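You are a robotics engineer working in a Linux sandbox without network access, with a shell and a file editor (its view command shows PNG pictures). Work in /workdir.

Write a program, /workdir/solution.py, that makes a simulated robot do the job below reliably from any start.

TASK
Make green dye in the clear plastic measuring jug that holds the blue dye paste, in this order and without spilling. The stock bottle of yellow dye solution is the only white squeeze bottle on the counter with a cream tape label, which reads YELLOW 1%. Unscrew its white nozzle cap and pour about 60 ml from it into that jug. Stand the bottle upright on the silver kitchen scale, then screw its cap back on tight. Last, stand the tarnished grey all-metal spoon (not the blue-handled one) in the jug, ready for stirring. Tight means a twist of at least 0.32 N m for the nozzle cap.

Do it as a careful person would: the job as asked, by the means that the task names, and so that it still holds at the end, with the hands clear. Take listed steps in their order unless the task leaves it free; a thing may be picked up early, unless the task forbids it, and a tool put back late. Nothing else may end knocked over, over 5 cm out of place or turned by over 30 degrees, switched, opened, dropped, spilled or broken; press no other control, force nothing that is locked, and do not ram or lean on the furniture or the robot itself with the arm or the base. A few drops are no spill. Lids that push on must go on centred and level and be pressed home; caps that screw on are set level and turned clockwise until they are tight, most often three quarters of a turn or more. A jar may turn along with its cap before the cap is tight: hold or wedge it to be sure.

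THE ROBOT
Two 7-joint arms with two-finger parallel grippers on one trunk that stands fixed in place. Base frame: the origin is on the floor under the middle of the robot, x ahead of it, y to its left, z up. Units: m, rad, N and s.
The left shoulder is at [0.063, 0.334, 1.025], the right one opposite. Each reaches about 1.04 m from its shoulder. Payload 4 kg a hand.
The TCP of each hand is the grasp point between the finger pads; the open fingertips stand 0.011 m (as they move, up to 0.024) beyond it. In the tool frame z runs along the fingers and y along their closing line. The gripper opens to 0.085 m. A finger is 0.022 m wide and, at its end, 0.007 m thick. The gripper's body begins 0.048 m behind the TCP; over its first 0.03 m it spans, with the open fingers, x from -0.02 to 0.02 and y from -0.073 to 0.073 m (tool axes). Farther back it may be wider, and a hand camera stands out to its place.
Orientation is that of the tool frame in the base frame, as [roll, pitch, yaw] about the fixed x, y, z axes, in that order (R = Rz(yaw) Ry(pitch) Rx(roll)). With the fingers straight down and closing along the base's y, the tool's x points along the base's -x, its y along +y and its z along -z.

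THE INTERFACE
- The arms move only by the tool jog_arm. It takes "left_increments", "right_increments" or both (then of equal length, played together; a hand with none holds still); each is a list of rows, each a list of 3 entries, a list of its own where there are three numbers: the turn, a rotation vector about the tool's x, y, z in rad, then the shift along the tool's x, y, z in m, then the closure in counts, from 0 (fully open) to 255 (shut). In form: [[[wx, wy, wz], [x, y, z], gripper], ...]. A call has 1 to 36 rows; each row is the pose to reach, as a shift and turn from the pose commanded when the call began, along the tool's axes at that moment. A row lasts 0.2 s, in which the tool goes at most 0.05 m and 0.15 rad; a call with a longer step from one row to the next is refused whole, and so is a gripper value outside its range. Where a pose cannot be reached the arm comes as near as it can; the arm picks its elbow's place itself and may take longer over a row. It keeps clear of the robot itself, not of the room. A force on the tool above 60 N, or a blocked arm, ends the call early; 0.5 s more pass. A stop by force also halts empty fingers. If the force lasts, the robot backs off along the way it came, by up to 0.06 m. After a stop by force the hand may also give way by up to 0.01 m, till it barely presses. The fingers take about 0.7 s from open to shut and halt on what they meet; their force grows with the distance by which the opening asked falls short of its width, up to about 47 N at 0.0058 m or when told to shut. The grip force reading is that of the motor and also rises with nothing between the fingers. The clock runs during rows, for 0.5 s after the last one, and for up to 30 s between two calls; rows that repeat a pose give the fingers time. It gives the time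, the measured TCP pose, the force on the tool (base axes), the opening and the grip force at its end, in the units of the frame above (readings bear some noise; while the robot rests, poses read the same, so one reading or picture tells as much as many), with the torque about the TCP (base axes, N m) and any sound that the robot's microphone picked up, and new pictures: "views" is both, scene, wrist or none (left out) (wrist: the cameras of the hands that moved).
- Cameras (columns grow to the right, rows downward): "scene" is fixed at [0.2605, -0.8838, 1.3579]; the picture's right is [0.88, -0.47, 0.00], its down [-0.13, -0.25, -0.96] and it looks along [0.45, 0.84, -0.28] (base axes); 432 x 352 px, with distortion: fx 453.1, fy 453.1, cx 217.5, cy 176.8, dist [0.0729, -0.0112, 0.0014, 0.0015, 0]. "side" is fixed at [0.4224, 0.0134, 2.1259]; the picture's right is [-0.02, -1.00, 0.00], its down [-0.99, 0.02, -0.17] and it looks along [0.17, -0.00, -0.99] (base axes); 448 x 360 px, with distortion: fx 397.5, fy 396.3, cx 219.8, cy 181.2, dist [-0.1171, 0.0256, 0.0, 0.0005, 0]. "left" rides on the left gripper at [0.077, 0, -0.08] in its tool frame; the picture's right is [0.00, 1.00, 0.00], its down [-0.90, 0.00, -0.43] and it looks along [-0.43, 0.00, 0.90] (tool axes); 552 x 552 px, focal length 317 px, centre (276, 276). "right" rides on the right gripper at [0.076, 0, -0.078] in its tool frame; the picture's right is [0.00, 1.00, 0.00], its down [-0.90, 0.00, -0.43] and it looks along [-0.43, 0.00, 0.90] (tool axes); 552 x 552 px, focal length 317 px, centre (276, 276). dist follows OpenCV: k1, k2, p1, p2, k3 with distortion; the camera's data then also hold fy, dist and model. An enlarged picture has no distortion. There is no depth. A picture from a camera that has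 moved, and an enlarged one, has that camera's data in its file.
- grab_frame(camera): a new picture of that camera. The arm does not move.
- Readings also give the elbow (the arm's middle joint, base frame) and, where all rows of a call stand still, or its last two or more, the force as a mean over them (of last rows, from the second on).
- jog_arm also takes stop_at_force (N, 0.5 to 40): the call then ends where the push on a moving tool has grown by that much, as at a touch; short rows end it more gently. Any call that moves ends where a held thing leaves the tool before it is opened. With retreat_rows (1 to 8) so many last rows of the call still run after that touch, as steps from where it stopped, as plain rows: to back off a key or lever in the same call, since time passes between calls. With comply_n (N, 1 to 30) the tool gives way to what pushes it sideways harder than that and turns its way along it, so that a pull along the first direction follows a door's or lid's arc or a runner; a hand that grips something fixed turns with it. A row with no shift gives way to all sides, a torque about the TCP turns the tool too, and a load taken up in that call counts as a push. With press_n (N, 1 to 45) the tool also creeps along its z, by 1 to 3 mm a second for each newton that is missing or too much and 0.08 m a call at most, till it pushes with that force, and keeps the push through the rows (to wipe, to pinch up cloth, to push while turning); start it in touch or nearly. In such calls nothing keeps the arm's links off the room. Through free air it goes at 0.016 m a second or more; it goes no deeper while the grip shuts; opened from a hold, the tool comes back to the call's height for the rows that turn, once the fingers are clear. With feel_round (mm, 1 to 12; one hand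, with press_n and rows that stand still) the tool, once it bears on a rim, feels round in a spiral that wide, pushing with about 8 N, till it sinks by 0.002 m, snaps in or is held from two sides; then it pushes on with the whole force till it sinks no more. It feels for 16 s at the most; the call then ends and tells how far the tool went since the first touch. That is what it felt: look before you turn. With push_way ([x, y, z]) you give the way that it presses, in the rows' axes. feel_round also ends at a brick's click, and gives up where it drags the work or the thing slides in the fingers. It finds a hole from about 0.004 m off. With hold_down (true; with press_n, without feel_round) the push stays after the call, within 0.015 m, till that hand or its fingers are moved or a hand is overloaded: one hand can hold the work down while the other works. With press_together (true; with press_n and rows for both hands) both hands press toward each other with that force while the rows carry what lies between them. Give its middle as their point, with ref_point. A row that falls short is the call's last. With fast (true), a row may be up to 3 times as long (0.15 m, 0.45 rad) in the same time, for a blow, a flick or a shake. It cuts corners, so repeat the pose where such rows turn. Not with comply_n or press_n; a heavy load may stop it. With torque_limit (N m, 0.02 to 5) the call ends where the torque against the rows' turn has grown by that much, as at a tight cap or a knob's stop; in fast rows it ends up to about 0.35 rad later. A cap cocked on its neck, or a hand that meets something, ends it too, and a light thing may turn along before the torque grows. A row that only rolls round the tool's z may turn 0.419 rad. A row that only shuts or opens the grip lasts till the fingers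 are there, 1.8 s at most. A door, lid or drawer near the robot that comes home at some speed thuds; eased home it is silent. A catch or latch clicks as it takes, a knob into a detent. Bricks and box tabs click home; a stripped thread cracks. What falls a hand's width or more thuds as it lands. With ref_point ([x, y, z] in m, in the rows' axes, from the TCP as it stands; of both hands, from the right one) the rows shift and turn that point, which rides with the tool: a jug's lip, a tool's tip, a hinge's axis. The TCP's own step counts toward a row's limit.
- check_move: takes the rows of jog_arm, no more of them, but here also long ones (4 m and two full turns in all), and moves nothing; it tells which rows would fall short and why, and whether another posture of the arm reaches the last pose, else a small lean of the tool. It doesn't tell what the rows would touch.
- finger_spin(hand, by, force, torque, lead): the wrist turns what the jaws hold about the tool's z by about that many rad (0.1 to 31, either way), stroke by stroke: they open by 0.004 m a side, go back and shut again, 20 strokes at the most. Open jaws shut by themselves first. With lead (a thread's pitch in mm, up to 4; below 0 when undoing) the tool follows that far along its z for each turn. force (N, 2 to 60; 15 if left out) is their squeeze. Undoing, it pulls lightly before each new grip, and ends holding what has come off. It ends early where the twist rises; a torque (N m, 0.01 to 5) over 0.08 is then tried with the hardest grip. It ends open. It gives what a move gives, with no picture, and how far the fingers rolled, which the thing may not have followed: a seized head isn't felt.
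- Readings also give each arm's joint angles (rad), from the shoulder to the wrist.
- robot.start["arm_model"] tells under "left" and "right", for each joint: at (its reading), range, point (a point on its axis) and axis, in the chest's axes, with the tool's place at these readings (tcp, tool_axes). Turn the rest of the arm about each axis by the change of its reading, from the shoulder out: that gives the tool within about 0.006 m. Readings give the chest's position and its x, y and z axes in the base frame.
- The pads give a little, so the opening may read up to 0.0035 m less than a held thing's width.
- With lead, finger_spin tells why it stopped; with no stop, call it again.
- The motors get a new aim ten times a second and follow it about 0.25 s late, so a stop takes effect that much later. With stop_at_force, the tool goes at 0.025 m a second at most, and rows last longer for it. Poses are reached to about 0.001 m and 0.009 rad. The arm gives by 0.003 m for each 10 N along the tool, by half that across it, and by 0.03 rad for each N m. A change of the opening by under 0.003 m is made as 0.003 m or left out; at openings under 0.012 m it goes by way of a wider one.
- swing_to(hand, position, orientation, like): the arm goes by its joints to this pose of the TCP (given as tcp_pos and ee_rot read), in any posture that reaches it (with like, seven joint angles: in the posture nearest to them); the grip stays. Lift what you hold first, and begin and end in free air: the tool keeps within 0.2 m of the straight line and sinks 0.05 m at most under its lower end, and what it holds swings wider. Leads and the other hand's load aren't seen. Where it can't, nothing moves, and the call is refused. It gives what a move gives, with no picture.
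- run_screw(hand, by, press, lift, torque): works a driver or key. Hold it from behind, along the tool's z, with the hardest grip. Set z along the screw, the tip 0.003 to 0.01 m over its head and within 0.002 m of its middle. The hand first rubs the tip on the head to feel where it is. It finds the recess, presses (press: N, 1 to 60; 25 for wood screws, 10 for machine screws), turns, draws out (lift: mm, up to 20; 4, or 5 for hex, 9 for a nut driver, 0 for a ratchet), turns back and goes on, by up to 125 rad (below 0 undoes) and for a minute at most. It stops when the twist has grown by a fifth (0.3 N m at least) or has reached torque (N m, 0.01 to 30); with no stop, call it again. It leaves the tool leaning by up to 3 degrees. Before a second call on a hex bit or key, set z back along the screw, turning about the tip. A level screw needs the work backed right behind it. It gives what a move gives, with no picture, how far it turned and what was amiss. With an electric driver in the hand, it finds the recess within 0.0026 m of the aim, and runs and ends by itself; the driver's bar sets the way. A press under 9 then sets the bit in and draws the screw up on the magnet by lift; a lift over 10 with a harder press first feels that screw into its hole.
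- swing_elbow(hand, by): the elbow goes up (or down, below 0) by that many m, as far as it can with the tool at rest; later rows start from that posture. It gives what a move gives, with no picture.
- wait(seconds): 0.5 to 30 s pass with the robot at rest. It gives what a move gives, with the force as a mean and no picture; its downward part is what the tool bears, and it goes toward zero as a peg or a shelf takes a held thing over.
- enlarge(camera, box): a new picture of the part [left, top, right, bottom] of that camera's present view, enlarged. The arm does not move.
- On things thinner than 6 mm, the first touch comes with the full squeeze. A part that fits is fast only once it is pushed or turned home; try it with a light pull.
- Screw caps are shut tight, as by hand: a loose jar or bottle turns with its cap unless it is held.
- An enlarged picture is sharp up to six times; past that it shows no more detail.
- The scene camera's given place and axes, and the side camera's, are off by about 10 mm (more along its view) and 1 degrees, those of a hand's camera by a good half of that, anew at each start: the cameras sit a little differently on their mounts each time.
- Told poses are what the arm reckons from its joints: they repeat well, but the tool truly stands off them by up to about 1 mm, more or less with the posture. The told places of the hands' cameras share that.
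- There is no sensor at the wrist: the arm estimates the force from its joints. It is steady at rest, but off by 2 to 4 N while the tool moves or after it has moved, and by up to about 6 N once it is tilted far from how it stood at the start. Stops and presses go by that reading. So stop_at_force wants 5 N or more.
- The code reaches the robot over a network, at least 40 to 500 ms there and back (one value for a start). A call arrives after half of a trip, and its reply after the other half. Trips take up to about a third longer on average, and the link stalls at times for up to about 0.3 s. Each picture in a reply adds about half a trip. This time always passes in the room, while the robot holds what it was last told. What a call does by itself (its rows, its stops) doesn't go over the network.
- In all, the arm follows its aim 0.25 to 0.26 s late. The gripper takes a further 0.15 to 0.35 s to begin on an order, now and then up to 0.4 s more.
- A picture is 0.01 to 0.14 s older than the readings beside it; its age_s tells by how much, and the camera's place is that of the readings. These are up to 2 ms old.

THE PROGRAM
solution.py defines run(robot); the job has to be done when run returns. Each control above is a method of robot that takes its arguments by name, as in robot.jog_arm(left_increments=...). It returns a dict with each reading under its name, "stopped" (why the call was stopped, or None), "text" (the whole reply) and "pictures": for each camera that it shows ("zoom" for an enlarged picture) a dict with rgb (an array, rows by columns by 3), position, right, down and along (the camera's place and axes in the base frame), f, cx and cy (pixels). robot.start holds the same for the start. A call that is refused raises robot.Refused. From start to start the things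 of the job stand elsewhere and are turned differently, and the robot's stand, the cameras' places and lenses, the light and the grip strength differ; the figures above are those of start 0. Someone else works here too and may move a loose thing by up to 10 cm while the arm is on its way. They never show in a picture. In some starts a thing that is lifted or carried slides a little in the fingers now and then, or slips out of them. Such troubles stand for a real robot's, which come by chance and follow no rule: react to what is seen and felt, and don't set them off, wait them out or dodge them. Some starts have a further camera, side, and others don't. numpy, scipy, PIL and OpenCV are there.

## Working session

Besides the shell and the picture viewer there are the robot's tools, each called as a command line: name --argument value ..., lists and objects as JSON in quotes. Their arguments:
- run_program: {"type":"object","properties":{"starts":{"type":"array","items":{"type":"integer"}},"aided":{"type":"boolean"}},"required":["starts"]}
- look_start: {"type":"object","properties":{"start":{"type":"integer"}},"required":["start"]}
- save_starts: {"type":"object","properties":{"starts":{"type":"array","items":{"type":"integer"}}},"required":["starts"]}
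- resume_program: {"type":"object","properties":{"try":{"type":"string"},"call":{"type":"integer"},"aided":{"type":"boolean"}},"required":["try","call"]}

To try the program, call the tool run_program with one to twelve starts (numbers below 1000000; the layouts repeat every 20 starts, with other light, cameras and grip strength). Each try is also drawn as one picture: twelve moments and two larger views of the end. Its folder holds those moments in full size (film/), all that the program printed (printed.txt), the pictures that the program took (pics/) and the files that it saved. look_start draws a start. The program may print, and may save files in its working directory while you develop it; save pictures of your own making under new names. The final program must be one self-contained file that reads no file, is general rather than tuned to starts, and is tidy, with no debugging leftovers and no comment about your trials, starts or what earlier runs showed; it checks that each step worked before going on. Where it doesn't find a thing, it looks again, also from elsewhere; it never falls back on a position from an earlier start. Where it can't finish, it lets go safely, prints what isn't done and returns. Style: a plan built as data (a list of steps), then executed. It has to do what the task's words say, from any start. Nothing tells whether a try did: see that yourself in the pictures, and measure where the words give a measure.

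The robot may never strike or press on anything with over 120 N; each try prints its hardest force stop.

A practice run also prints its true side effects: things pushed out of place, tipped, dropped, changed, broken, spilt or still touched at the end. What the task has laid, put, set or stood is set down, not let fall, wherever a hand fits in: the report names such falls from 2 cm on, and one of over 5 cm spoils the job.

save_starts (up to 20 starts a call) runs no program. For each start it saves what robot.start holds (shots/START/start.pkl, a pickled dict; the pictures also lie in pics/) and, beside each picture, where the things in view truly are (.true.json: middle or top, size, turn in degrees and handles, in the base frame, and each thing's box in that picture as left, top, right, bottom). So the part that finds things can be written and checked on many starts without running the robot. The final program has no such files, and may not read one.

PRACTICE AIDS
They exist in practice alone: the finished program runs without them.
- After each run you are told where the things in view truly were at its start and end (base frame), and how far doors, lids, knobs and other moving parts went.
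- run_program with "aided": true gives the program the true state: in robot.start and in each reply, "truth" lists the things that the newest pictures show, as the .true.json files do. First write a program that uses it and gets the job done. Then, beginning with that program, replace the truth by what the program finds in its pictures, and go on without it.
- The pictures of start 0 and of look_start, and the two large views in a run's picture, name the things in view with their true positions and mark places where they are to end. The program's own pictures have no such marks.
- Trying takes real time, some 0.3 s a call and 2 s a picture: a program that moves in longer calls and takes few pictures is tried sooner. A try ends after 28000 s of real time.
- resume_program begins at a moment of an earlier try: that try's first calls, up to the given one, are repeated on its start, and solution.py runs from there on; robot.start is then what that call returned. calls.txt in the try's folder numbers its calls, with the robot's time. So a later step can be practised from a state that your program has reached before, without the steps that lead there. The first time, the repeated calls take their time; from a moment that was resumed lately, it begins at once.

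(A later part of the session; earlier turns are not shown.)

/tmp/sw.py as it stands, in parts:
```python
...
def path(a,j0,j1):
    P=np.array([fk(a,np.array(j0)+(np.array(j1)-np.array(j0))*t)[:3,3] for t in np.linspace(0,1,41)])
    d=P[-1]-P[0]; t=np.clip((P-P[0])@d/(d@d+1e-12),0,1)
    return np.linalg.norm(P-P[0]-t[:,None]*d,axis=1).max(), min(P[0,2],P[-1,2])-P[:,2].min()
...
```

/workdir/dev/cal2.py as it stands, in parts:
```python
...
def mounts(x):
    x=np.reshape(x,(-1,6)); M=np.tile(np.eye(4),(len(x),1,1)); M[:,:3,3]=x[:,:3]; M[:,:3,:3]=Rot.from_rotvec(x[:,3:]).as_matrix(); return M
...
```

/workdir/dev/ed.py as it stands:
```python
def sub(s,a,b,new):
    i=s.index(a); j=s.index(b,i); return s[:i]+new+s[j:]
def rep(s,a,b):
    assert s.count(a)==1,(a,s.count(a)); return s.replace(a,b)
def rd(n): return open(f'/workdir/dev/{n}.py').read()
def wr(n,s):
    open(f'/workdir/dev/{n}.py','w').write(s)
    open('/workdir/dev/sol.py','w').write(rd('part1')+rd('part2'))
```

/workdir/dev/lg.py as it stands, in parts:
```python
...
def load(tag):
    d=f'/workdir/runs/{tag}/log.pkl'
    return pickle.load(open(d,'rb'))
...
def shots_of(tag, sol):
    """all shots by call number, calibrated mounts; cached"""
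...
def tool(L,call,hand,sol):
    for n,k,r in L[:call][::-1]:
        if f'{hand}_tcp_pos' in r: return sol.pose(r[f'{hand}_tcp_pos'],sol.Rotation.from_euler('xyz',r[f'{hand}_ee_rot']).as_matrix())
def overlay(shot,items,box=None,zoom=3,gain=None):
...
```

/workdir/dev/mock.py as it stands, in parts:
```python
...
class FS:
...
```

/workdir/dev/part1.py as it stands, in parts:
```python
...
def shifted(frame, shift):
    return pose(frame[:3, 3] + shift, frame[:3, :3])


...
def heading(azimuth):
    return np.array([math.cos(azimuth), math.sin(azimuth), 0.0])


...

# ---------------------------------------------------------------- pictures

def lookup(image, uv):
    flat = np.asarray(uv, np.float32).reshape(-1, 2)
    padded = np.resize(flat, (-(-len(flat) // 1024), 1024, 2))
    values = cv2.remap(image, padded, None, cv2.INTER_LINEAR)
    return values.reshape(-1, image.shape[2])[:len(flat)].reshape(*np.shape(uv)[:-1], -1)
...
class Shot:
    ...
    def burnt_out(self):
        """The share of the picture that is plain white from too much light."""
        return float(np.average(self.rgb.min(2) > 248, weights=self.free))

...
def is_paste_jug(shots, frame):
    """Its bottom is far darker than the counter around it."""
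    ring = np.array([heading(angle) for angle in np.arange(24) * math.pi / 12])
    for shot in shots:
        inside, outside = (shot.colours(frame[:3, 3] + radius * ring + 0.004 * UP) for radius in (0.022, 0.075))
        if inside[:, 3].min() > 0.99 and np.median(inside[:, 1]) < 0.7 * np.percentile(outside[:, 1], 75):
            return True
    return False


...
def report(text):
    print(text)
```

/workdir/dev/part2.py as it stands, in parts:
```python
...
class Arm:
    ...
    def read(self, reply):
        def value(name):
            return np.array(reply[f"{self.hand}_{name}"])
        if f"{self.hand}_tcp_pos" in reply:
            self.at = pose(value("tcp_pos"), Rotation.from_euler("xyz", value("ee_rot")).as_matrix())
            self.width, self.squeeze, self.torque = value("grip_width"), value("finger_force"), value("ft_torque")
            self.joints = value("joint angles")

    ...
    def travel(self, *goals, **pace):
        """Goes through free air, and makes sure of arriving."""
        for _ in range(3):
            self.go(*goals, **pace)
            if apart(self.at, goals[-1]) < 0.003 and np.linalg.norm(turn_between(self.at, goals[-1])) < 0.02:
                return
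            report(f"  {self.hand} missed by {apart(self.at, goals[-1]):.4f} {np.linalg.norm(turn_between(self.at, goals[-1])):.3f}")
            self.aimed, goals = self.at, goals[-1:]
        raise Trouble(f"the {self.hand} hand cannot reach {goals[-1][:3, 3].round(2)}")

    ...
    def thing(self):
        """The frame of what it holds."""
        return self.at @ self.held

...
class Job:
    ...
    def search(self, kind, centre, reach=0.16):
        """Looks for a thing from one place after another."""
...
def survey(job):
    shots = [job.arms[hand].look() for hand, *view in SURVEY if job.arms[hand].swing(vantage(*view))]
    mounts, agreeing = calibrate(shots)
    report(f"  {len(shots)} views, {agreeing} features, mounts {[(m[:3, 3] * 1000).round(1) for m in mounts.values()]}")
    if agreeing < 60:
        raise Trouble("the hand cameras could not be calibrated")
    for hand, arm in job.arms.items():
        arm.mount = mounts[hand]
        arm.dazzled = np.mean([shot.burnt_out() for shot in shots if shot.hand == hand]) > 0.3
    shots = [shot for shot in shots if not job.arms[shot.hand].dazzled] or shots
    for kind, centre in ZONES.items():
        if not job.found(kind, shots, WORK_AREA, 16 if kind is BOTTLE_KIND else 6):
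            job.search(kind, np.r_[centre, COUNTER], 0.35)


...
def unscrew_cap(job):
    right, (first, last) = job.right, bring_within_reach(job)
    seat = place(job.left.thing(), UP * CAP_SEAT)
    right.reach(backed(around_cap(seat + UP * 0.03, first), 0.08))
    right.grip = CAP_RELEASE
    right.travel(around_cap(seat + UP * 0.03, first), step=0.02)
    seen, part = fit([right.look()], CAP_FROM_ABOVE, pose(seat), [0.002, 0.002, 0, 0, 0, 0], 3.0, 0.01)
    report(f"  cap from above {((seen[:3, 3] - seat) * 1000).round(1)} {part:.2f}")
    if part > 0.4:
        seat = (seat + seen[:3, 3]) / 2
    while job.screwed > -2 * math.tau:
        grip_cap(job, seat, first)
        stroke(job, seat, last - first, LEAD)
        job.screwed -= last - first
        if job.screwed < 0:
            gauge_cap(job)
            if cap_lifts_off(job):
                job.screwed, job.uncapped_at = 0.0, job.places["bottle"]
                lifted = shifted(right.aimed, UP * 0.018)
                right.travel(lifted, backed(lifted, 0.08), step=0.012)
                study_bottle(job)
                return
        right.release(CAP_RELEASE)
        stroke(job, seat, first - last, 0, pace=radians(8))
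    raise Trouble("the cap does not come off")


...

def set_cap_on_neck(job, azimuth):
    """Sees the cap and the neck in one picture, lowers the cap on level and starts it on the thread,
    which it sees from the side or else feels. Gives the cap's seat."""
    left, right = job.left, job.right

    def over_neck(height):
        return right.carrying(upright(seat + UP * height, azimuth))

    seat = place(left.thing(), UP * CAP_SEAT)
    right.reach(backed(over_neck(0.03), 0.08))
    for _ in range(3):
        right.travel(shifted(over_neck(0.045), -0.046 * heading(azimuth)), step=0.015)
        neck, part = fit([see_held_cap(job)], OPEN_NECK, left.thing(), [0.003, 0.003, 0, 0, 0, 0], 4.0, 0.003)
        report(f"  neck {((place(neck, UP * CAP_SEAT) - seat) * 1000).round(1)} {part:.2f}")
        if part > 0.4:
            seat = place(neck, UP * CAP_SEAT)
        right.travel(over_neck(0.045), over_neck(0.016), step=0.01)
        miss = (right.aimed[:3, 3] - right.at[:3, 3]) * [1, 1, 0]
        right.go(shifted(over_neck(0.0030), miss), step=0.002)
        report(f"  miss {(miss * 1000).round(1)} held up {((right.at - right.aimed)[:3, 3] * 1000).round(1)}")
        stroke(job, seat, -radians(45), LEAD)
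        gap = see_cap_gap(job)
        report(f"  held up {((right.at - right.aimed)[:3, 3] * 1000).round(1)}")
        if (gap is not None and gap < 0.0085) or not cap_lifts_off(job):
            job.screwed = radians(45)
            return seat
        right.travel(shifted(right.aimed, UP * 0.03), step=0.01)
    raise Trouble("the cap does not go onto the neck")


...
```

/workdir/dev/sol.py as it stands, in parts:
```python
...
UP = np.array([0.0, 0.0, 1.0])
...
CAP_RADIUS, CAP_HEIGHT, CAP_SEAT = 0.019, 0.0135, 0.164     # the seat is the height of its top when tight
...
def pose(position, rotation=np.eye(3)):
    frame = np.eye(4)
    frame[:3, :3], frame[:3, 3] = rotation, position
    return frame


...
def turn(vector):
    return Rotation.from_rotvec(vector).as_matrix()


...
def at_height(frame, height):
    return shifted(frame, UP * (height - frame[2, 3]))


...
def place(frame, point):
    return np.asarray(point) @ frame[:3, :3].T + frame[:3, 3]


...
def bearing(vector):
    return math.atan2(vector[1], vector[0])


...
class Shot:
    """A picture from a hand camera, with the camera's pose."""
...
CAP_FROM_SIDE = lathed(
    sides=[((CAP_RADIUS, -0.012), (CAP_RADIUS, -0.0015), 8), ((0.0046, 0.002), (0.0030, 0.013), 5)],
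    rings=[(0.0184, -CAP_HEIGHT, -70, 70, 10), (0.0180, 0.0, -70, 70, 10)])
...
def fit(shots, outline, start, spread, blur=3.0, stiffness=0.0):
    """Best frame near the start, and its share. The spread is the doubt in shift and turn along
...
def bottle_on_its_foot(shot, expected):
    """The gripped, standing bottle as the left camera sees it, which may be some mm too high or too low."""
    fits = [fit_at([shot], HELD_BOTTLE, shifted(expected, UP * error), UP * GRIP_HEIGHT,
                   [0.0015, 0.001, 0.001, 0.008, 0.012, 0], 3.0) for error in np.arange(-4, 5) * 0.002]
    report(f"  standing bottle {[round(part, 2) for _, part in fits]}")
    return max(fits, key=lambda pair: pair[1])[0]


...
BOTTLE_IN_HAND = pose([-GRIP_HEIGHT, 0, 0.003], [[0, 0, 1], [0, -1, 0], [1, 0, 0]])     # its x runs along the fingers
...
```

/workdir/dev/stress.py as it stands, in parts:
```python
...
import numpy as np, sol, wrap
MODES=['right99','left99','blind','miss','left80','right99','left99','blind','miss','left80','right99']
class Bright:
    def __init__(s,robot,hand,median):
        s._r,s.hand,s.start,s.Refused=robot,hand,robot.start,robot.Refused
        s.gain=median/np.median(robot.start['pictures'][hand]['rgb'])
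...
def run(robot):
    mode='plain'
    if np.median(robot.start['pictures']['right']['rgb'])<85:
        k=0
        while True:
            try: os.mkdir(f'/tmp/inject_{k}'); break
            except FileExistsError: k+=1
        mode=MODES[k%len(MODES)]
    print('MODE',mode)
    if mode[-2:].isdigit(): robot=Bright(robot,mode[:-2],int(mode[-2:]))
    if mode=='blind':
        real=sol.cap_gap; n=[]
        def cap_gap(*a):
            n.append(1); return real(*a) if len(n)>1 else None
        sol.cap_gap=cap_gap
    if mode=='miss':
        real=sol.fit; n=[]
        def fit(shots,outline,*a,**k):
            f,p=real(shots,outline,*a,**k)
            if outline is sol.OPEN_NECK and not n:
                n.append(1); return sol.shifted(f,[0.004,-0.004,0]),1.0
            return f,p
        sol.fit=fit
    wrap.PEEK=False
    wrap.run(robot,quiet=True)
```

View /tmp/m.png

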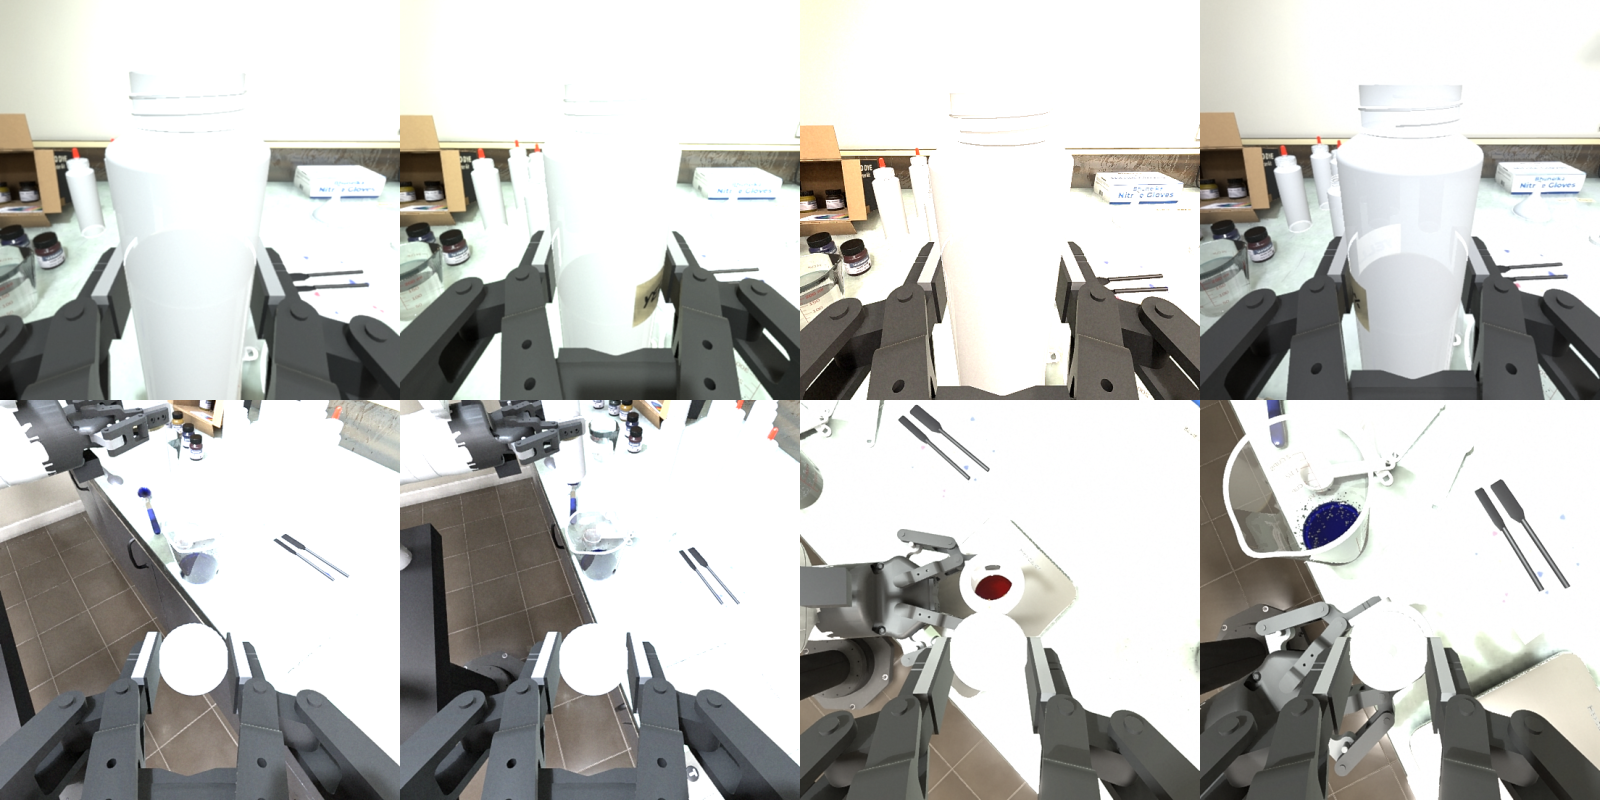

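```bash
cd /workdir/dev; grep -n "held cap" -B3 -A3 part2.py | head -30; cat > /tmp/b.py <<'E'
import sys,re,glob,os; sys.path.insert(0,'/workdir/dev')
from lg import *
import sol
from sol import *
out=[]
for f in sorted(glob.glob('/workdir/runs/02[023]_*/lines.txt')):
    t=open(f).read()
    if '== screw its cap on' not in t: continue
    t=t.split('== screw its cap on')[1]
    m=re.search(r'(\d+) +\d+  held cap \[([^\]]*)\].* (\S+)\n *\d+ +\d+  neck \[([^\]]*)\] (\S+)',t)
    if not m: continue
    L=load(f.split('/')[-2])['log']; T=tool(L,int(m[1]),'right',sol)
    cap=np.array(m[2].split(),float); neck=np.array(m[4].split(),float); R=turn(UP*bearing(T[:3,2]))
    e=R.T@neck-cap; out.append(e[:2])
    print(f.split('/')[-2][4:],e[:2].round(1),m[3],m[5],end=' | ')
out=np.array(out); print('\n',out.mean(0),out.std(0),np.sort(np.hypot(*out.T)).round(1))
E
python /tmp/b.py
```

```text
433-        shot = right.look(hide_fingers=False)
434-        spread = np.multiply([0.002, 0.002, 0.002, 0.05, 0.05, 0], doubt)
435-        seen, part = fit([shot], CAP_FROM_ABOVE, right.thing(), spread, 4.0 * doubt ** 0.5, 0.01)
436:        report(f"  held cap {((np.linalg.inv(right.thing()) @ seen)[:3, 3] * 1000).round(1)} {np.degrees(turn_between(right.thing(), seen)).round(1)} {part:.2f}")
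437-        if part > 0.55:
438-            right.held = np.linalg.inv(right.at) @ seen @ pose(-UP * right.sight_error)
439-            break
start25 [ 0.4 -2.2] 0.86 0.88 | start27 [-0.6  0.1] 0.94 0.92 | start28 [-2.1 -4.2] 0.94 0.85 | start29 [0.9 0.6] 0.95 0.95 | start33 [1.6 0.8] 0.91 0.88 | start34 [-1.2 -1.4] 0.95 0.90 | start35 [-0.5  1.9] 0.94 0.95 | start36 [ 0.3 -0.4] 0.88 0.92 | start37 [-1.2 -0.1] 0.94 0.98 | start38 [1.9 1.2] 0.89 0.93 | start39 [ 0.1 -0.7] 0.89 0.90 | start40 [2.7 0.4] 0.95 0.88 | start41 [-0.3  0.4] 0.95 0.88 | start42 [-1.6 -4.6] 0.97 0.65 | start43 [-1.5 -2. ] 0.97 0.72 | start46 [-0.2 -0.8] 0.84 0.85 | start47 [-1.2 -2.5] 0.94 0.97 | start50 [-0.1 -0.9] 0.86 0.93 | start51 [-0.2  2. ] 0.95 0.92 | start53 [-0.5 -3.5] 0.97 0.82 | start56 [1.3 4.7] 0.94 0.88 | start59 [ 2.  -0.7] 0.94 0.87 | start44 [ 0.4 -0. ] 0.97 0.93 | start48 [-1.3 -1.7] 0.94 0.97 | start49 [-1.5 -0.2] 0.94 0.95 | start50 [ 0.4 -4.3] 0.84 0.80 | start52 [1.8 3.1] 0.95 0.93 | start53 [-0.5 -3.8] 0.95 0.82 | start54 [ 0.2 -0.1] 0.89 0.77 | start55 [-3.  -1.1] 0.97 0.90 | start57 [-1.7 -1.6] 0.91 0.95 | start58 [-2.   0.1] 0.95 0.85 | start60 [-1.7 -4.2] 0.95 0.85 | 
 [-0.269  -0.7763] [1.336  2.1343] [0.2 0.4 0.5 0.5 0.6 0.7 0.8 0.9 1.1 1.2 1.5 1.8 1.9 1.9 2.  2.1 2.1 2.1 2.3 2.3 2.4 2.4 2.7 2.7 3.2 3.5 3.6 3.8 4.3 4.5 4.7 4.8 4.9]
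```

```bash
cd /workdir/dev; cat > /tmp/b.py <<'E'
import sys,re,glob,os; sys.path.insert(0,'/workdir/dev')
from lg import *
import sol
from sol import *
out=[]
for f in sorted(glob.glob('/workdir/runs/02[023]_*/lines.txt')):
    t=open(f).read()
    if '== screw its cap on' not in t: continue
    a,t=t.split('== screw its cap on')[:2]
    g=re.findall(r'held cap \[([^\]]*)\]',a)
    m=re.search(r'(\d+) +\d+  held cap \[([^\]]*)\].* (\S+)\n *\d+ +\d+  neck \[([^\]]*)\] (\S+)',t)
    if not m: continue
    L=load(f.split('/')[-2])['log']; T=tool(L,int(m[1]),'right',sol)
    cap=np.array(m[2].split(),float)+(np.array(g[-1].split(),float) if g else 0); neck=np.array(m[4].split(),float); R=turn(UP*bearing(T[:3,2]))
    e=R.T@neck-cap; out.append(e[:2])
    print(f.split('/')[-2][4:],len(g),e[:2].round(1),end=' | ')
out=np.array(out); print('\n',out.mean(0),out.std(0),np.sort(np.hypot(*out.T)).round(1))
E
python /tmp/b.py
```

```text
start25 1 [-0.2 -1.9] | start27 1 [-0.8 -0.4] | start28 1 [-2.1 -3.6] | start29 1 [1.4 1.2] | start33 1 [0.5 0.9] | start34 1 [-2.9 -2. ] | start35 1 [2.  2.2] | start36 1 [0.8 0.1] | start37 1 [-0.8  0.2] | start38 1 [2.7 1.4] | start39 1 [-0.9 -0.1] | start40 1 [2.3 0. ] | start41 1 [-0.5  0.1] | start42 1 [-2.5 -5.1] | start43 1 [-2.2 -3. ] | start46 1 [-1.  -1.4] | start47 1 [-1.4 -1.7] | start50 1 [ 0.6 -0.1] | start51 1 [0.9 2. ] | start53 1 [-2.1 -3.3] | start56 1 [2.6 4.5] | start59 1 [ 3.  -1.4] | start44 1 [ 0.6 -0.4] | start48 1 [-2.6 -2.3] | start49 1 [-0.9 -0.4] | start50 1 [ 0.  -3.2] | start52 1 [3.2 2.3] | start53 1 [-1.9 -3.4] | start54 1 [-1.1 -0.2] | start55 1 [-4.4 -1.8] | start57 1 [-1.2 -0.7] | start58 1 [-2.3 -0.2] | start60 1 [-2.2 -4.1] | 
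 [-0.4054 -0.7793] [1.8921 2.0585] [0.5 0.6 0.7 0.8 0.9 0.9 0.9 1.  1.  1.2 1.4 1.8 1.8 1.9 2.2 2.2 2.3 2.3 2.9 3.1 3.2 3.3 3.5 3.6 3.7 3.9 3.9 4.  4.2 4.6 4.8 5.2 5.6]
```

```bash
cd /workdir/dev; cat > /tmp/c.py <<'E'
import sys,re,glob,os; sys.path.insert(0,'/workdir/dev')
os.environ['OMP_NUM_THREADS']='1'
from lg import *
import sol
from sol import *
sol.report=lambda t:None
ims=[]
for tag in ['036_start648316','036_start68','036_start71','036_start61','036_start62','036_start63','036_start67']:
    D=load(tag); L,mounts,grabs=shots_of(tag,sol); lines=D['lines']
    i=[k for k,l in enumerate(lines) if '== screw its cap' in l][0]
    c0=int(lines[i].split()[0]); s=Shot(grabs[c0][1],'left',mounts['left'],False)
    B=bottle_on_its_foot(s,at_height(tool(L,c0,'left',sol)@BOTTLE_IN_HAND,.918)); inview=np.linalg.inv(s.pose)@B
    for c in [c for c in grabs if c>c0 and grabs[c][0]=='left' and L[c-2][0]=='jog_arm' and 'right_increments' in L[c-2][1]][:3]:
        s=Shot(grabs[c][1],'left',mounts['left'],False); B=s.pose@inview
        fs=[fit([s],CAP_FROM_SIDE,B@pose([0,0,CAP_SEAT+z]),[.004,.004,.002,0,0,0],5.0) for z in (.001,.005,.010)]
        f,p=max(fs,key=lambda x:x[1])
        print(tag,c,((f[:3,3]-place(B,UP*CAP_SEAT))*1000).round(1),round(p,2))
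        if len(ims)<8: ims.append(overlay(s,[(CAP_FROM_SIDE,f)],(126,0,426,200),1.3))
cv2.imwrite('/tmp/m.png',np.vstack([np.hstack(ims[:4]),np.hstack(ims[4:8])]))
E
python /tmp/c.py
```

```text
036_start648316 111 [ 9.3 -8.4 -2.4] 0.54
036_start648316 120 [ 7.7 -6.1 11. ] 0.52
036_start648316 129 [ 7.6 -5.9 11. ] 0.52
036_start68 101 [  6.9 -15.4  11.9] 0.52
036_start68 109 [ 0.5 -0.6  4.9] 0.6
036_start68 132 [ 1.3 -2.2  0.4] 0.78
036_start71 101 [  4.4 -10.6  10.9] 0.65
036_start71 109 [ 0.  -0.1  5. ] 0.59
036_start71 138 [17.4  1.6  6.1] 0.33
036_start61 118 [ 3.8 -5.1  3. ] 0.52
036_start61 147 [-0.3  0.6 -1.6] 0.52
036_start62 103 [0.1 0.4 5.4] 0.65
036_start62 126 [ 1.2 -0.   0.5] 0.7
036_start63 101 [ 2.8 -4.3  5. ] 0.46
036_start63 132 [-0.5  0.9 -0.2] 0.48
036_start67 101 [-0.1 -0.   4.8] 0.59
036_start67 126 [-0.2  0.4 -0.1] 0.54
```

View /tmp/m.png

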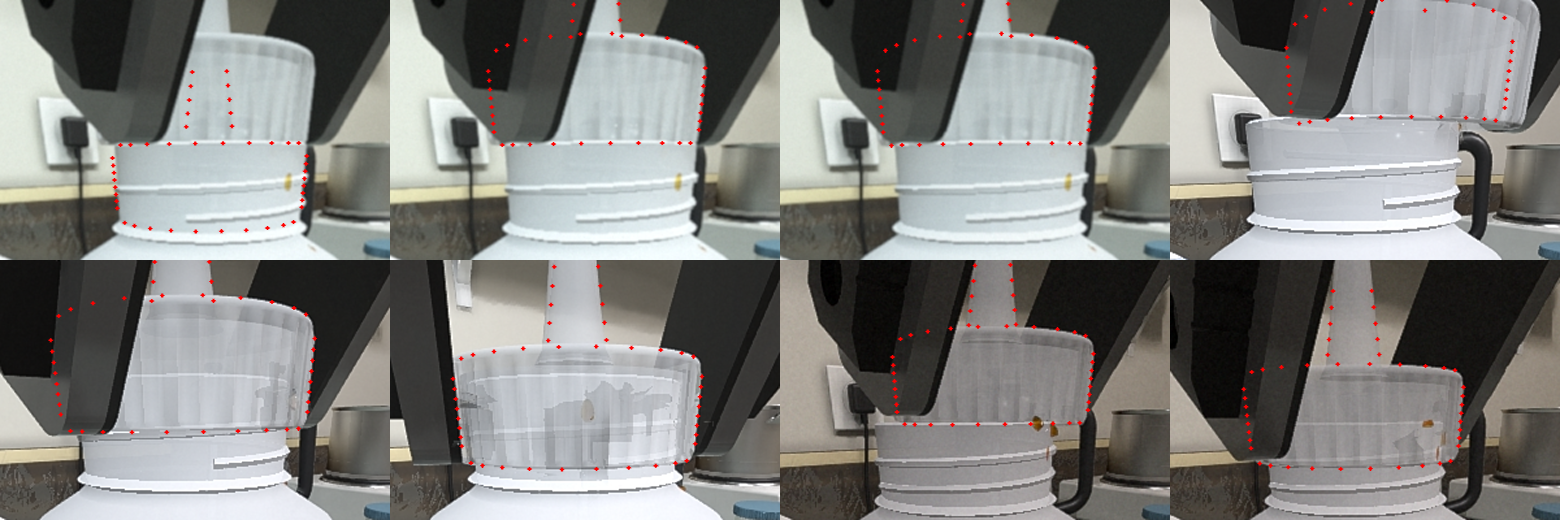

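```bash
cd /workdir/dev; grep -n "def is_paste_jug" -A10 part1.py; cat > /tmp/e.py <<'E'
from ed import *
s=rd('part1')
s=rep(s,'''        if inside[:, 3].min() > 0.99 and np.median(inside[:, 1]) < 0.7 * np.percentile(outside[:, 1], 75):
''','''        counter = np.percentile(outside[:, 1], 75)
        if inside[:, 3].min() > 0.99 and np.median(inside[:, 1]) < (0.7 if counter < WHITE else 0.88) * counter:
''')
s=rep(s,"self.rgb.min(2) > 248","self.rgb.min(2) > WHITE")
s=rep(s,'''# ---------------------------------------------------------------- pictures

''','''# ---------------------------------------------------------------- pictures

WHITE = 248     # a pixel above this may be far brighter than it reads


''')
wr('part1',s)
s=rd('part2')
s=rep(s,'''        if part > 0.55:
            right.held''','''        if part > 0.55 and not right.dazzled:
            right.held''')
s=rep(s,'''def set_cap_on_neck(job, azimuth):
    """Sees the cap and the neck in one picture, lowers the cap on level and starts it on the thread,
    which it sees from the side or else feels. Gives the cap's seat."""
''','''def set_cap_on_neck(job, azimuth):
    """Sees the cap and the neck in one picture, lowers the cap on level and starts it on the thread,
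    which it sees from the side or else feels. After two misses it feels round. Gives the cap's seat."""
''')
s=rep(s,'''    for _ in range(3):
        right.travel(shifted(over_neck(0.045), -0.046''','''    for nudge in [0, 0] + [0.0035 * heading(k * math.pi / 3) for k in range(6)]:
        right.travel(shifted(over_neck(0.045), -0.046''')
s=rep(s,'''        if part > 0.4:
            seat = place(neck, UP * CAP_SEAT)
        right.travel(over_neck(0.045), over''','''        seat = place(neck if part > 0.4 and not right.dazzled else left.thing(), UP * CAP_SEAT) + nudge
        right.travel(over_neck(0.045), over''')
s=rep(s,'''        arm.dazzled = np.mean([shot.burnt_out() for shot in shots if shot.hand == hand]) > 0.3
''','''        arm.dazzled = np.mean([shot.burnt_out() for shot in shots if shot.hand == hand]) > 0.3
        report(f"  {hand} dazzled {arm.dazzled}")
''')
wr('part2',s)
E
PYTHONPATH=. python /tmp/e.py; python build.py; grep -n "class FS" -A12 mock.py
```

```text
444:def is_paste_jug(shots, frame):
445-    """Its bottom is far darker than the counter around it."""
446-    ring = np.array([heading(angle) for angle in np.arange(24) * math.pi / 12])
447-    for shot in shots:
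448-        inside, outside = (shot.colours(frame[:3, 3] + radius * ring + 0.004 * UP) for radius in (0.022, 0.075))
449-        if inside[:, 3].min() > 0.99 and np.median(inside[:, 1]) < 0.7 * np.percentile(outside[:, 1], 75):
450-            return True
451-    return False
452-
453-
454-def is_scale(shots, frame):
unused local is_scale shots
1471 lines
35:class FS:
36-    pose=np.eye(4)
37-S.Arm.look=lambda self,hide_fingers=True:FS()
38-S.fit=lambda shots,o,start,*a:(start,.9)
39-S.share=lambda *a:.9
40-S.with_marks=lambda *a:None
41-S.calibrate=lambda shots:({'left':np.eye(4),'right':np.eye(4)},100)
42-S.spout_turned=lambda shots,f:f
43-S.Kind.among=lambda self,*a:R.places[self.name] if len(a)<4 else None
44-S.cap_gap=lambda *a:GAP[0]
45-S.seen_volume=lambda shot,b,lo,hi:150 if lo==100 else 90
46-S.report=lambda t:None
47-GAP=[0.0]; cur=['']; out=[]
```

```bash
cd /workdir/dev; python - <<'E'
s=open('mock.py').read()
s=s.replace("class FS:\n    pose=np.eye(4)\n","class FS:\n    pose=np.eye(4)\n    def __init__(s,hand='left'): s.hand=hand\n    def burnt_out(s): return 0.0\n").replace("hide_fingers=True:FS()","hide_fingers=True:FS(self.hand)")
open('mock.py','w').write(s)
s=open('stress.py').read()
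s=s.replace("if np.median(robot.start['pictures']['right']['rgb'])<85:","if all(29<np.median(robot.start['pictures'][h]['rgb'])<66 for h in ('left','right')):").replace("MODES=['right99','left99','blind','miss','left80','right99','left99','blind','miss','left80','right99']","MODES=['right99']")
open('stress.py','w').write(s)
E
python mock.py final 2>&1 | tail -4 | cut -c1-200; rm -rf /tmp/inject_*; cat > /workdir/solution.py <<'E'
import sys; sys.path.insert(0,'/workdir/dev')
import stress
def run(robot): stress.run(robot)
E
```

```text
fail stand the bottle 4 76 | stopped: test / not done: stand the bo {'left': [0.42, 0.35, 1.25], 'right': [0.48, -0.35, 1.18]} {'left': 0, 'right': 0}
fail screw 2 79 | stopped: test / not done: screw its ca {'left': [0.42, 0.35, 1.25], 'right': [0.48, -0.25, 1.18]} {'left': 0, 'right': 0}
fail screw 12 86 | stopped: test / not done: screw its ca {'left': [0.48, 0.1, 1.18], 'right': [0.48, -0.31, 1.2]} {'left': 0, 'right': 0}
fail stand the spoon 4 121 | stopped: test / not done: stand the sp {'left': [0.4, 0.38, 1.18], 'right': [0.4, -0.25, 1.18]} {'left': 0, 'right': 0}
```

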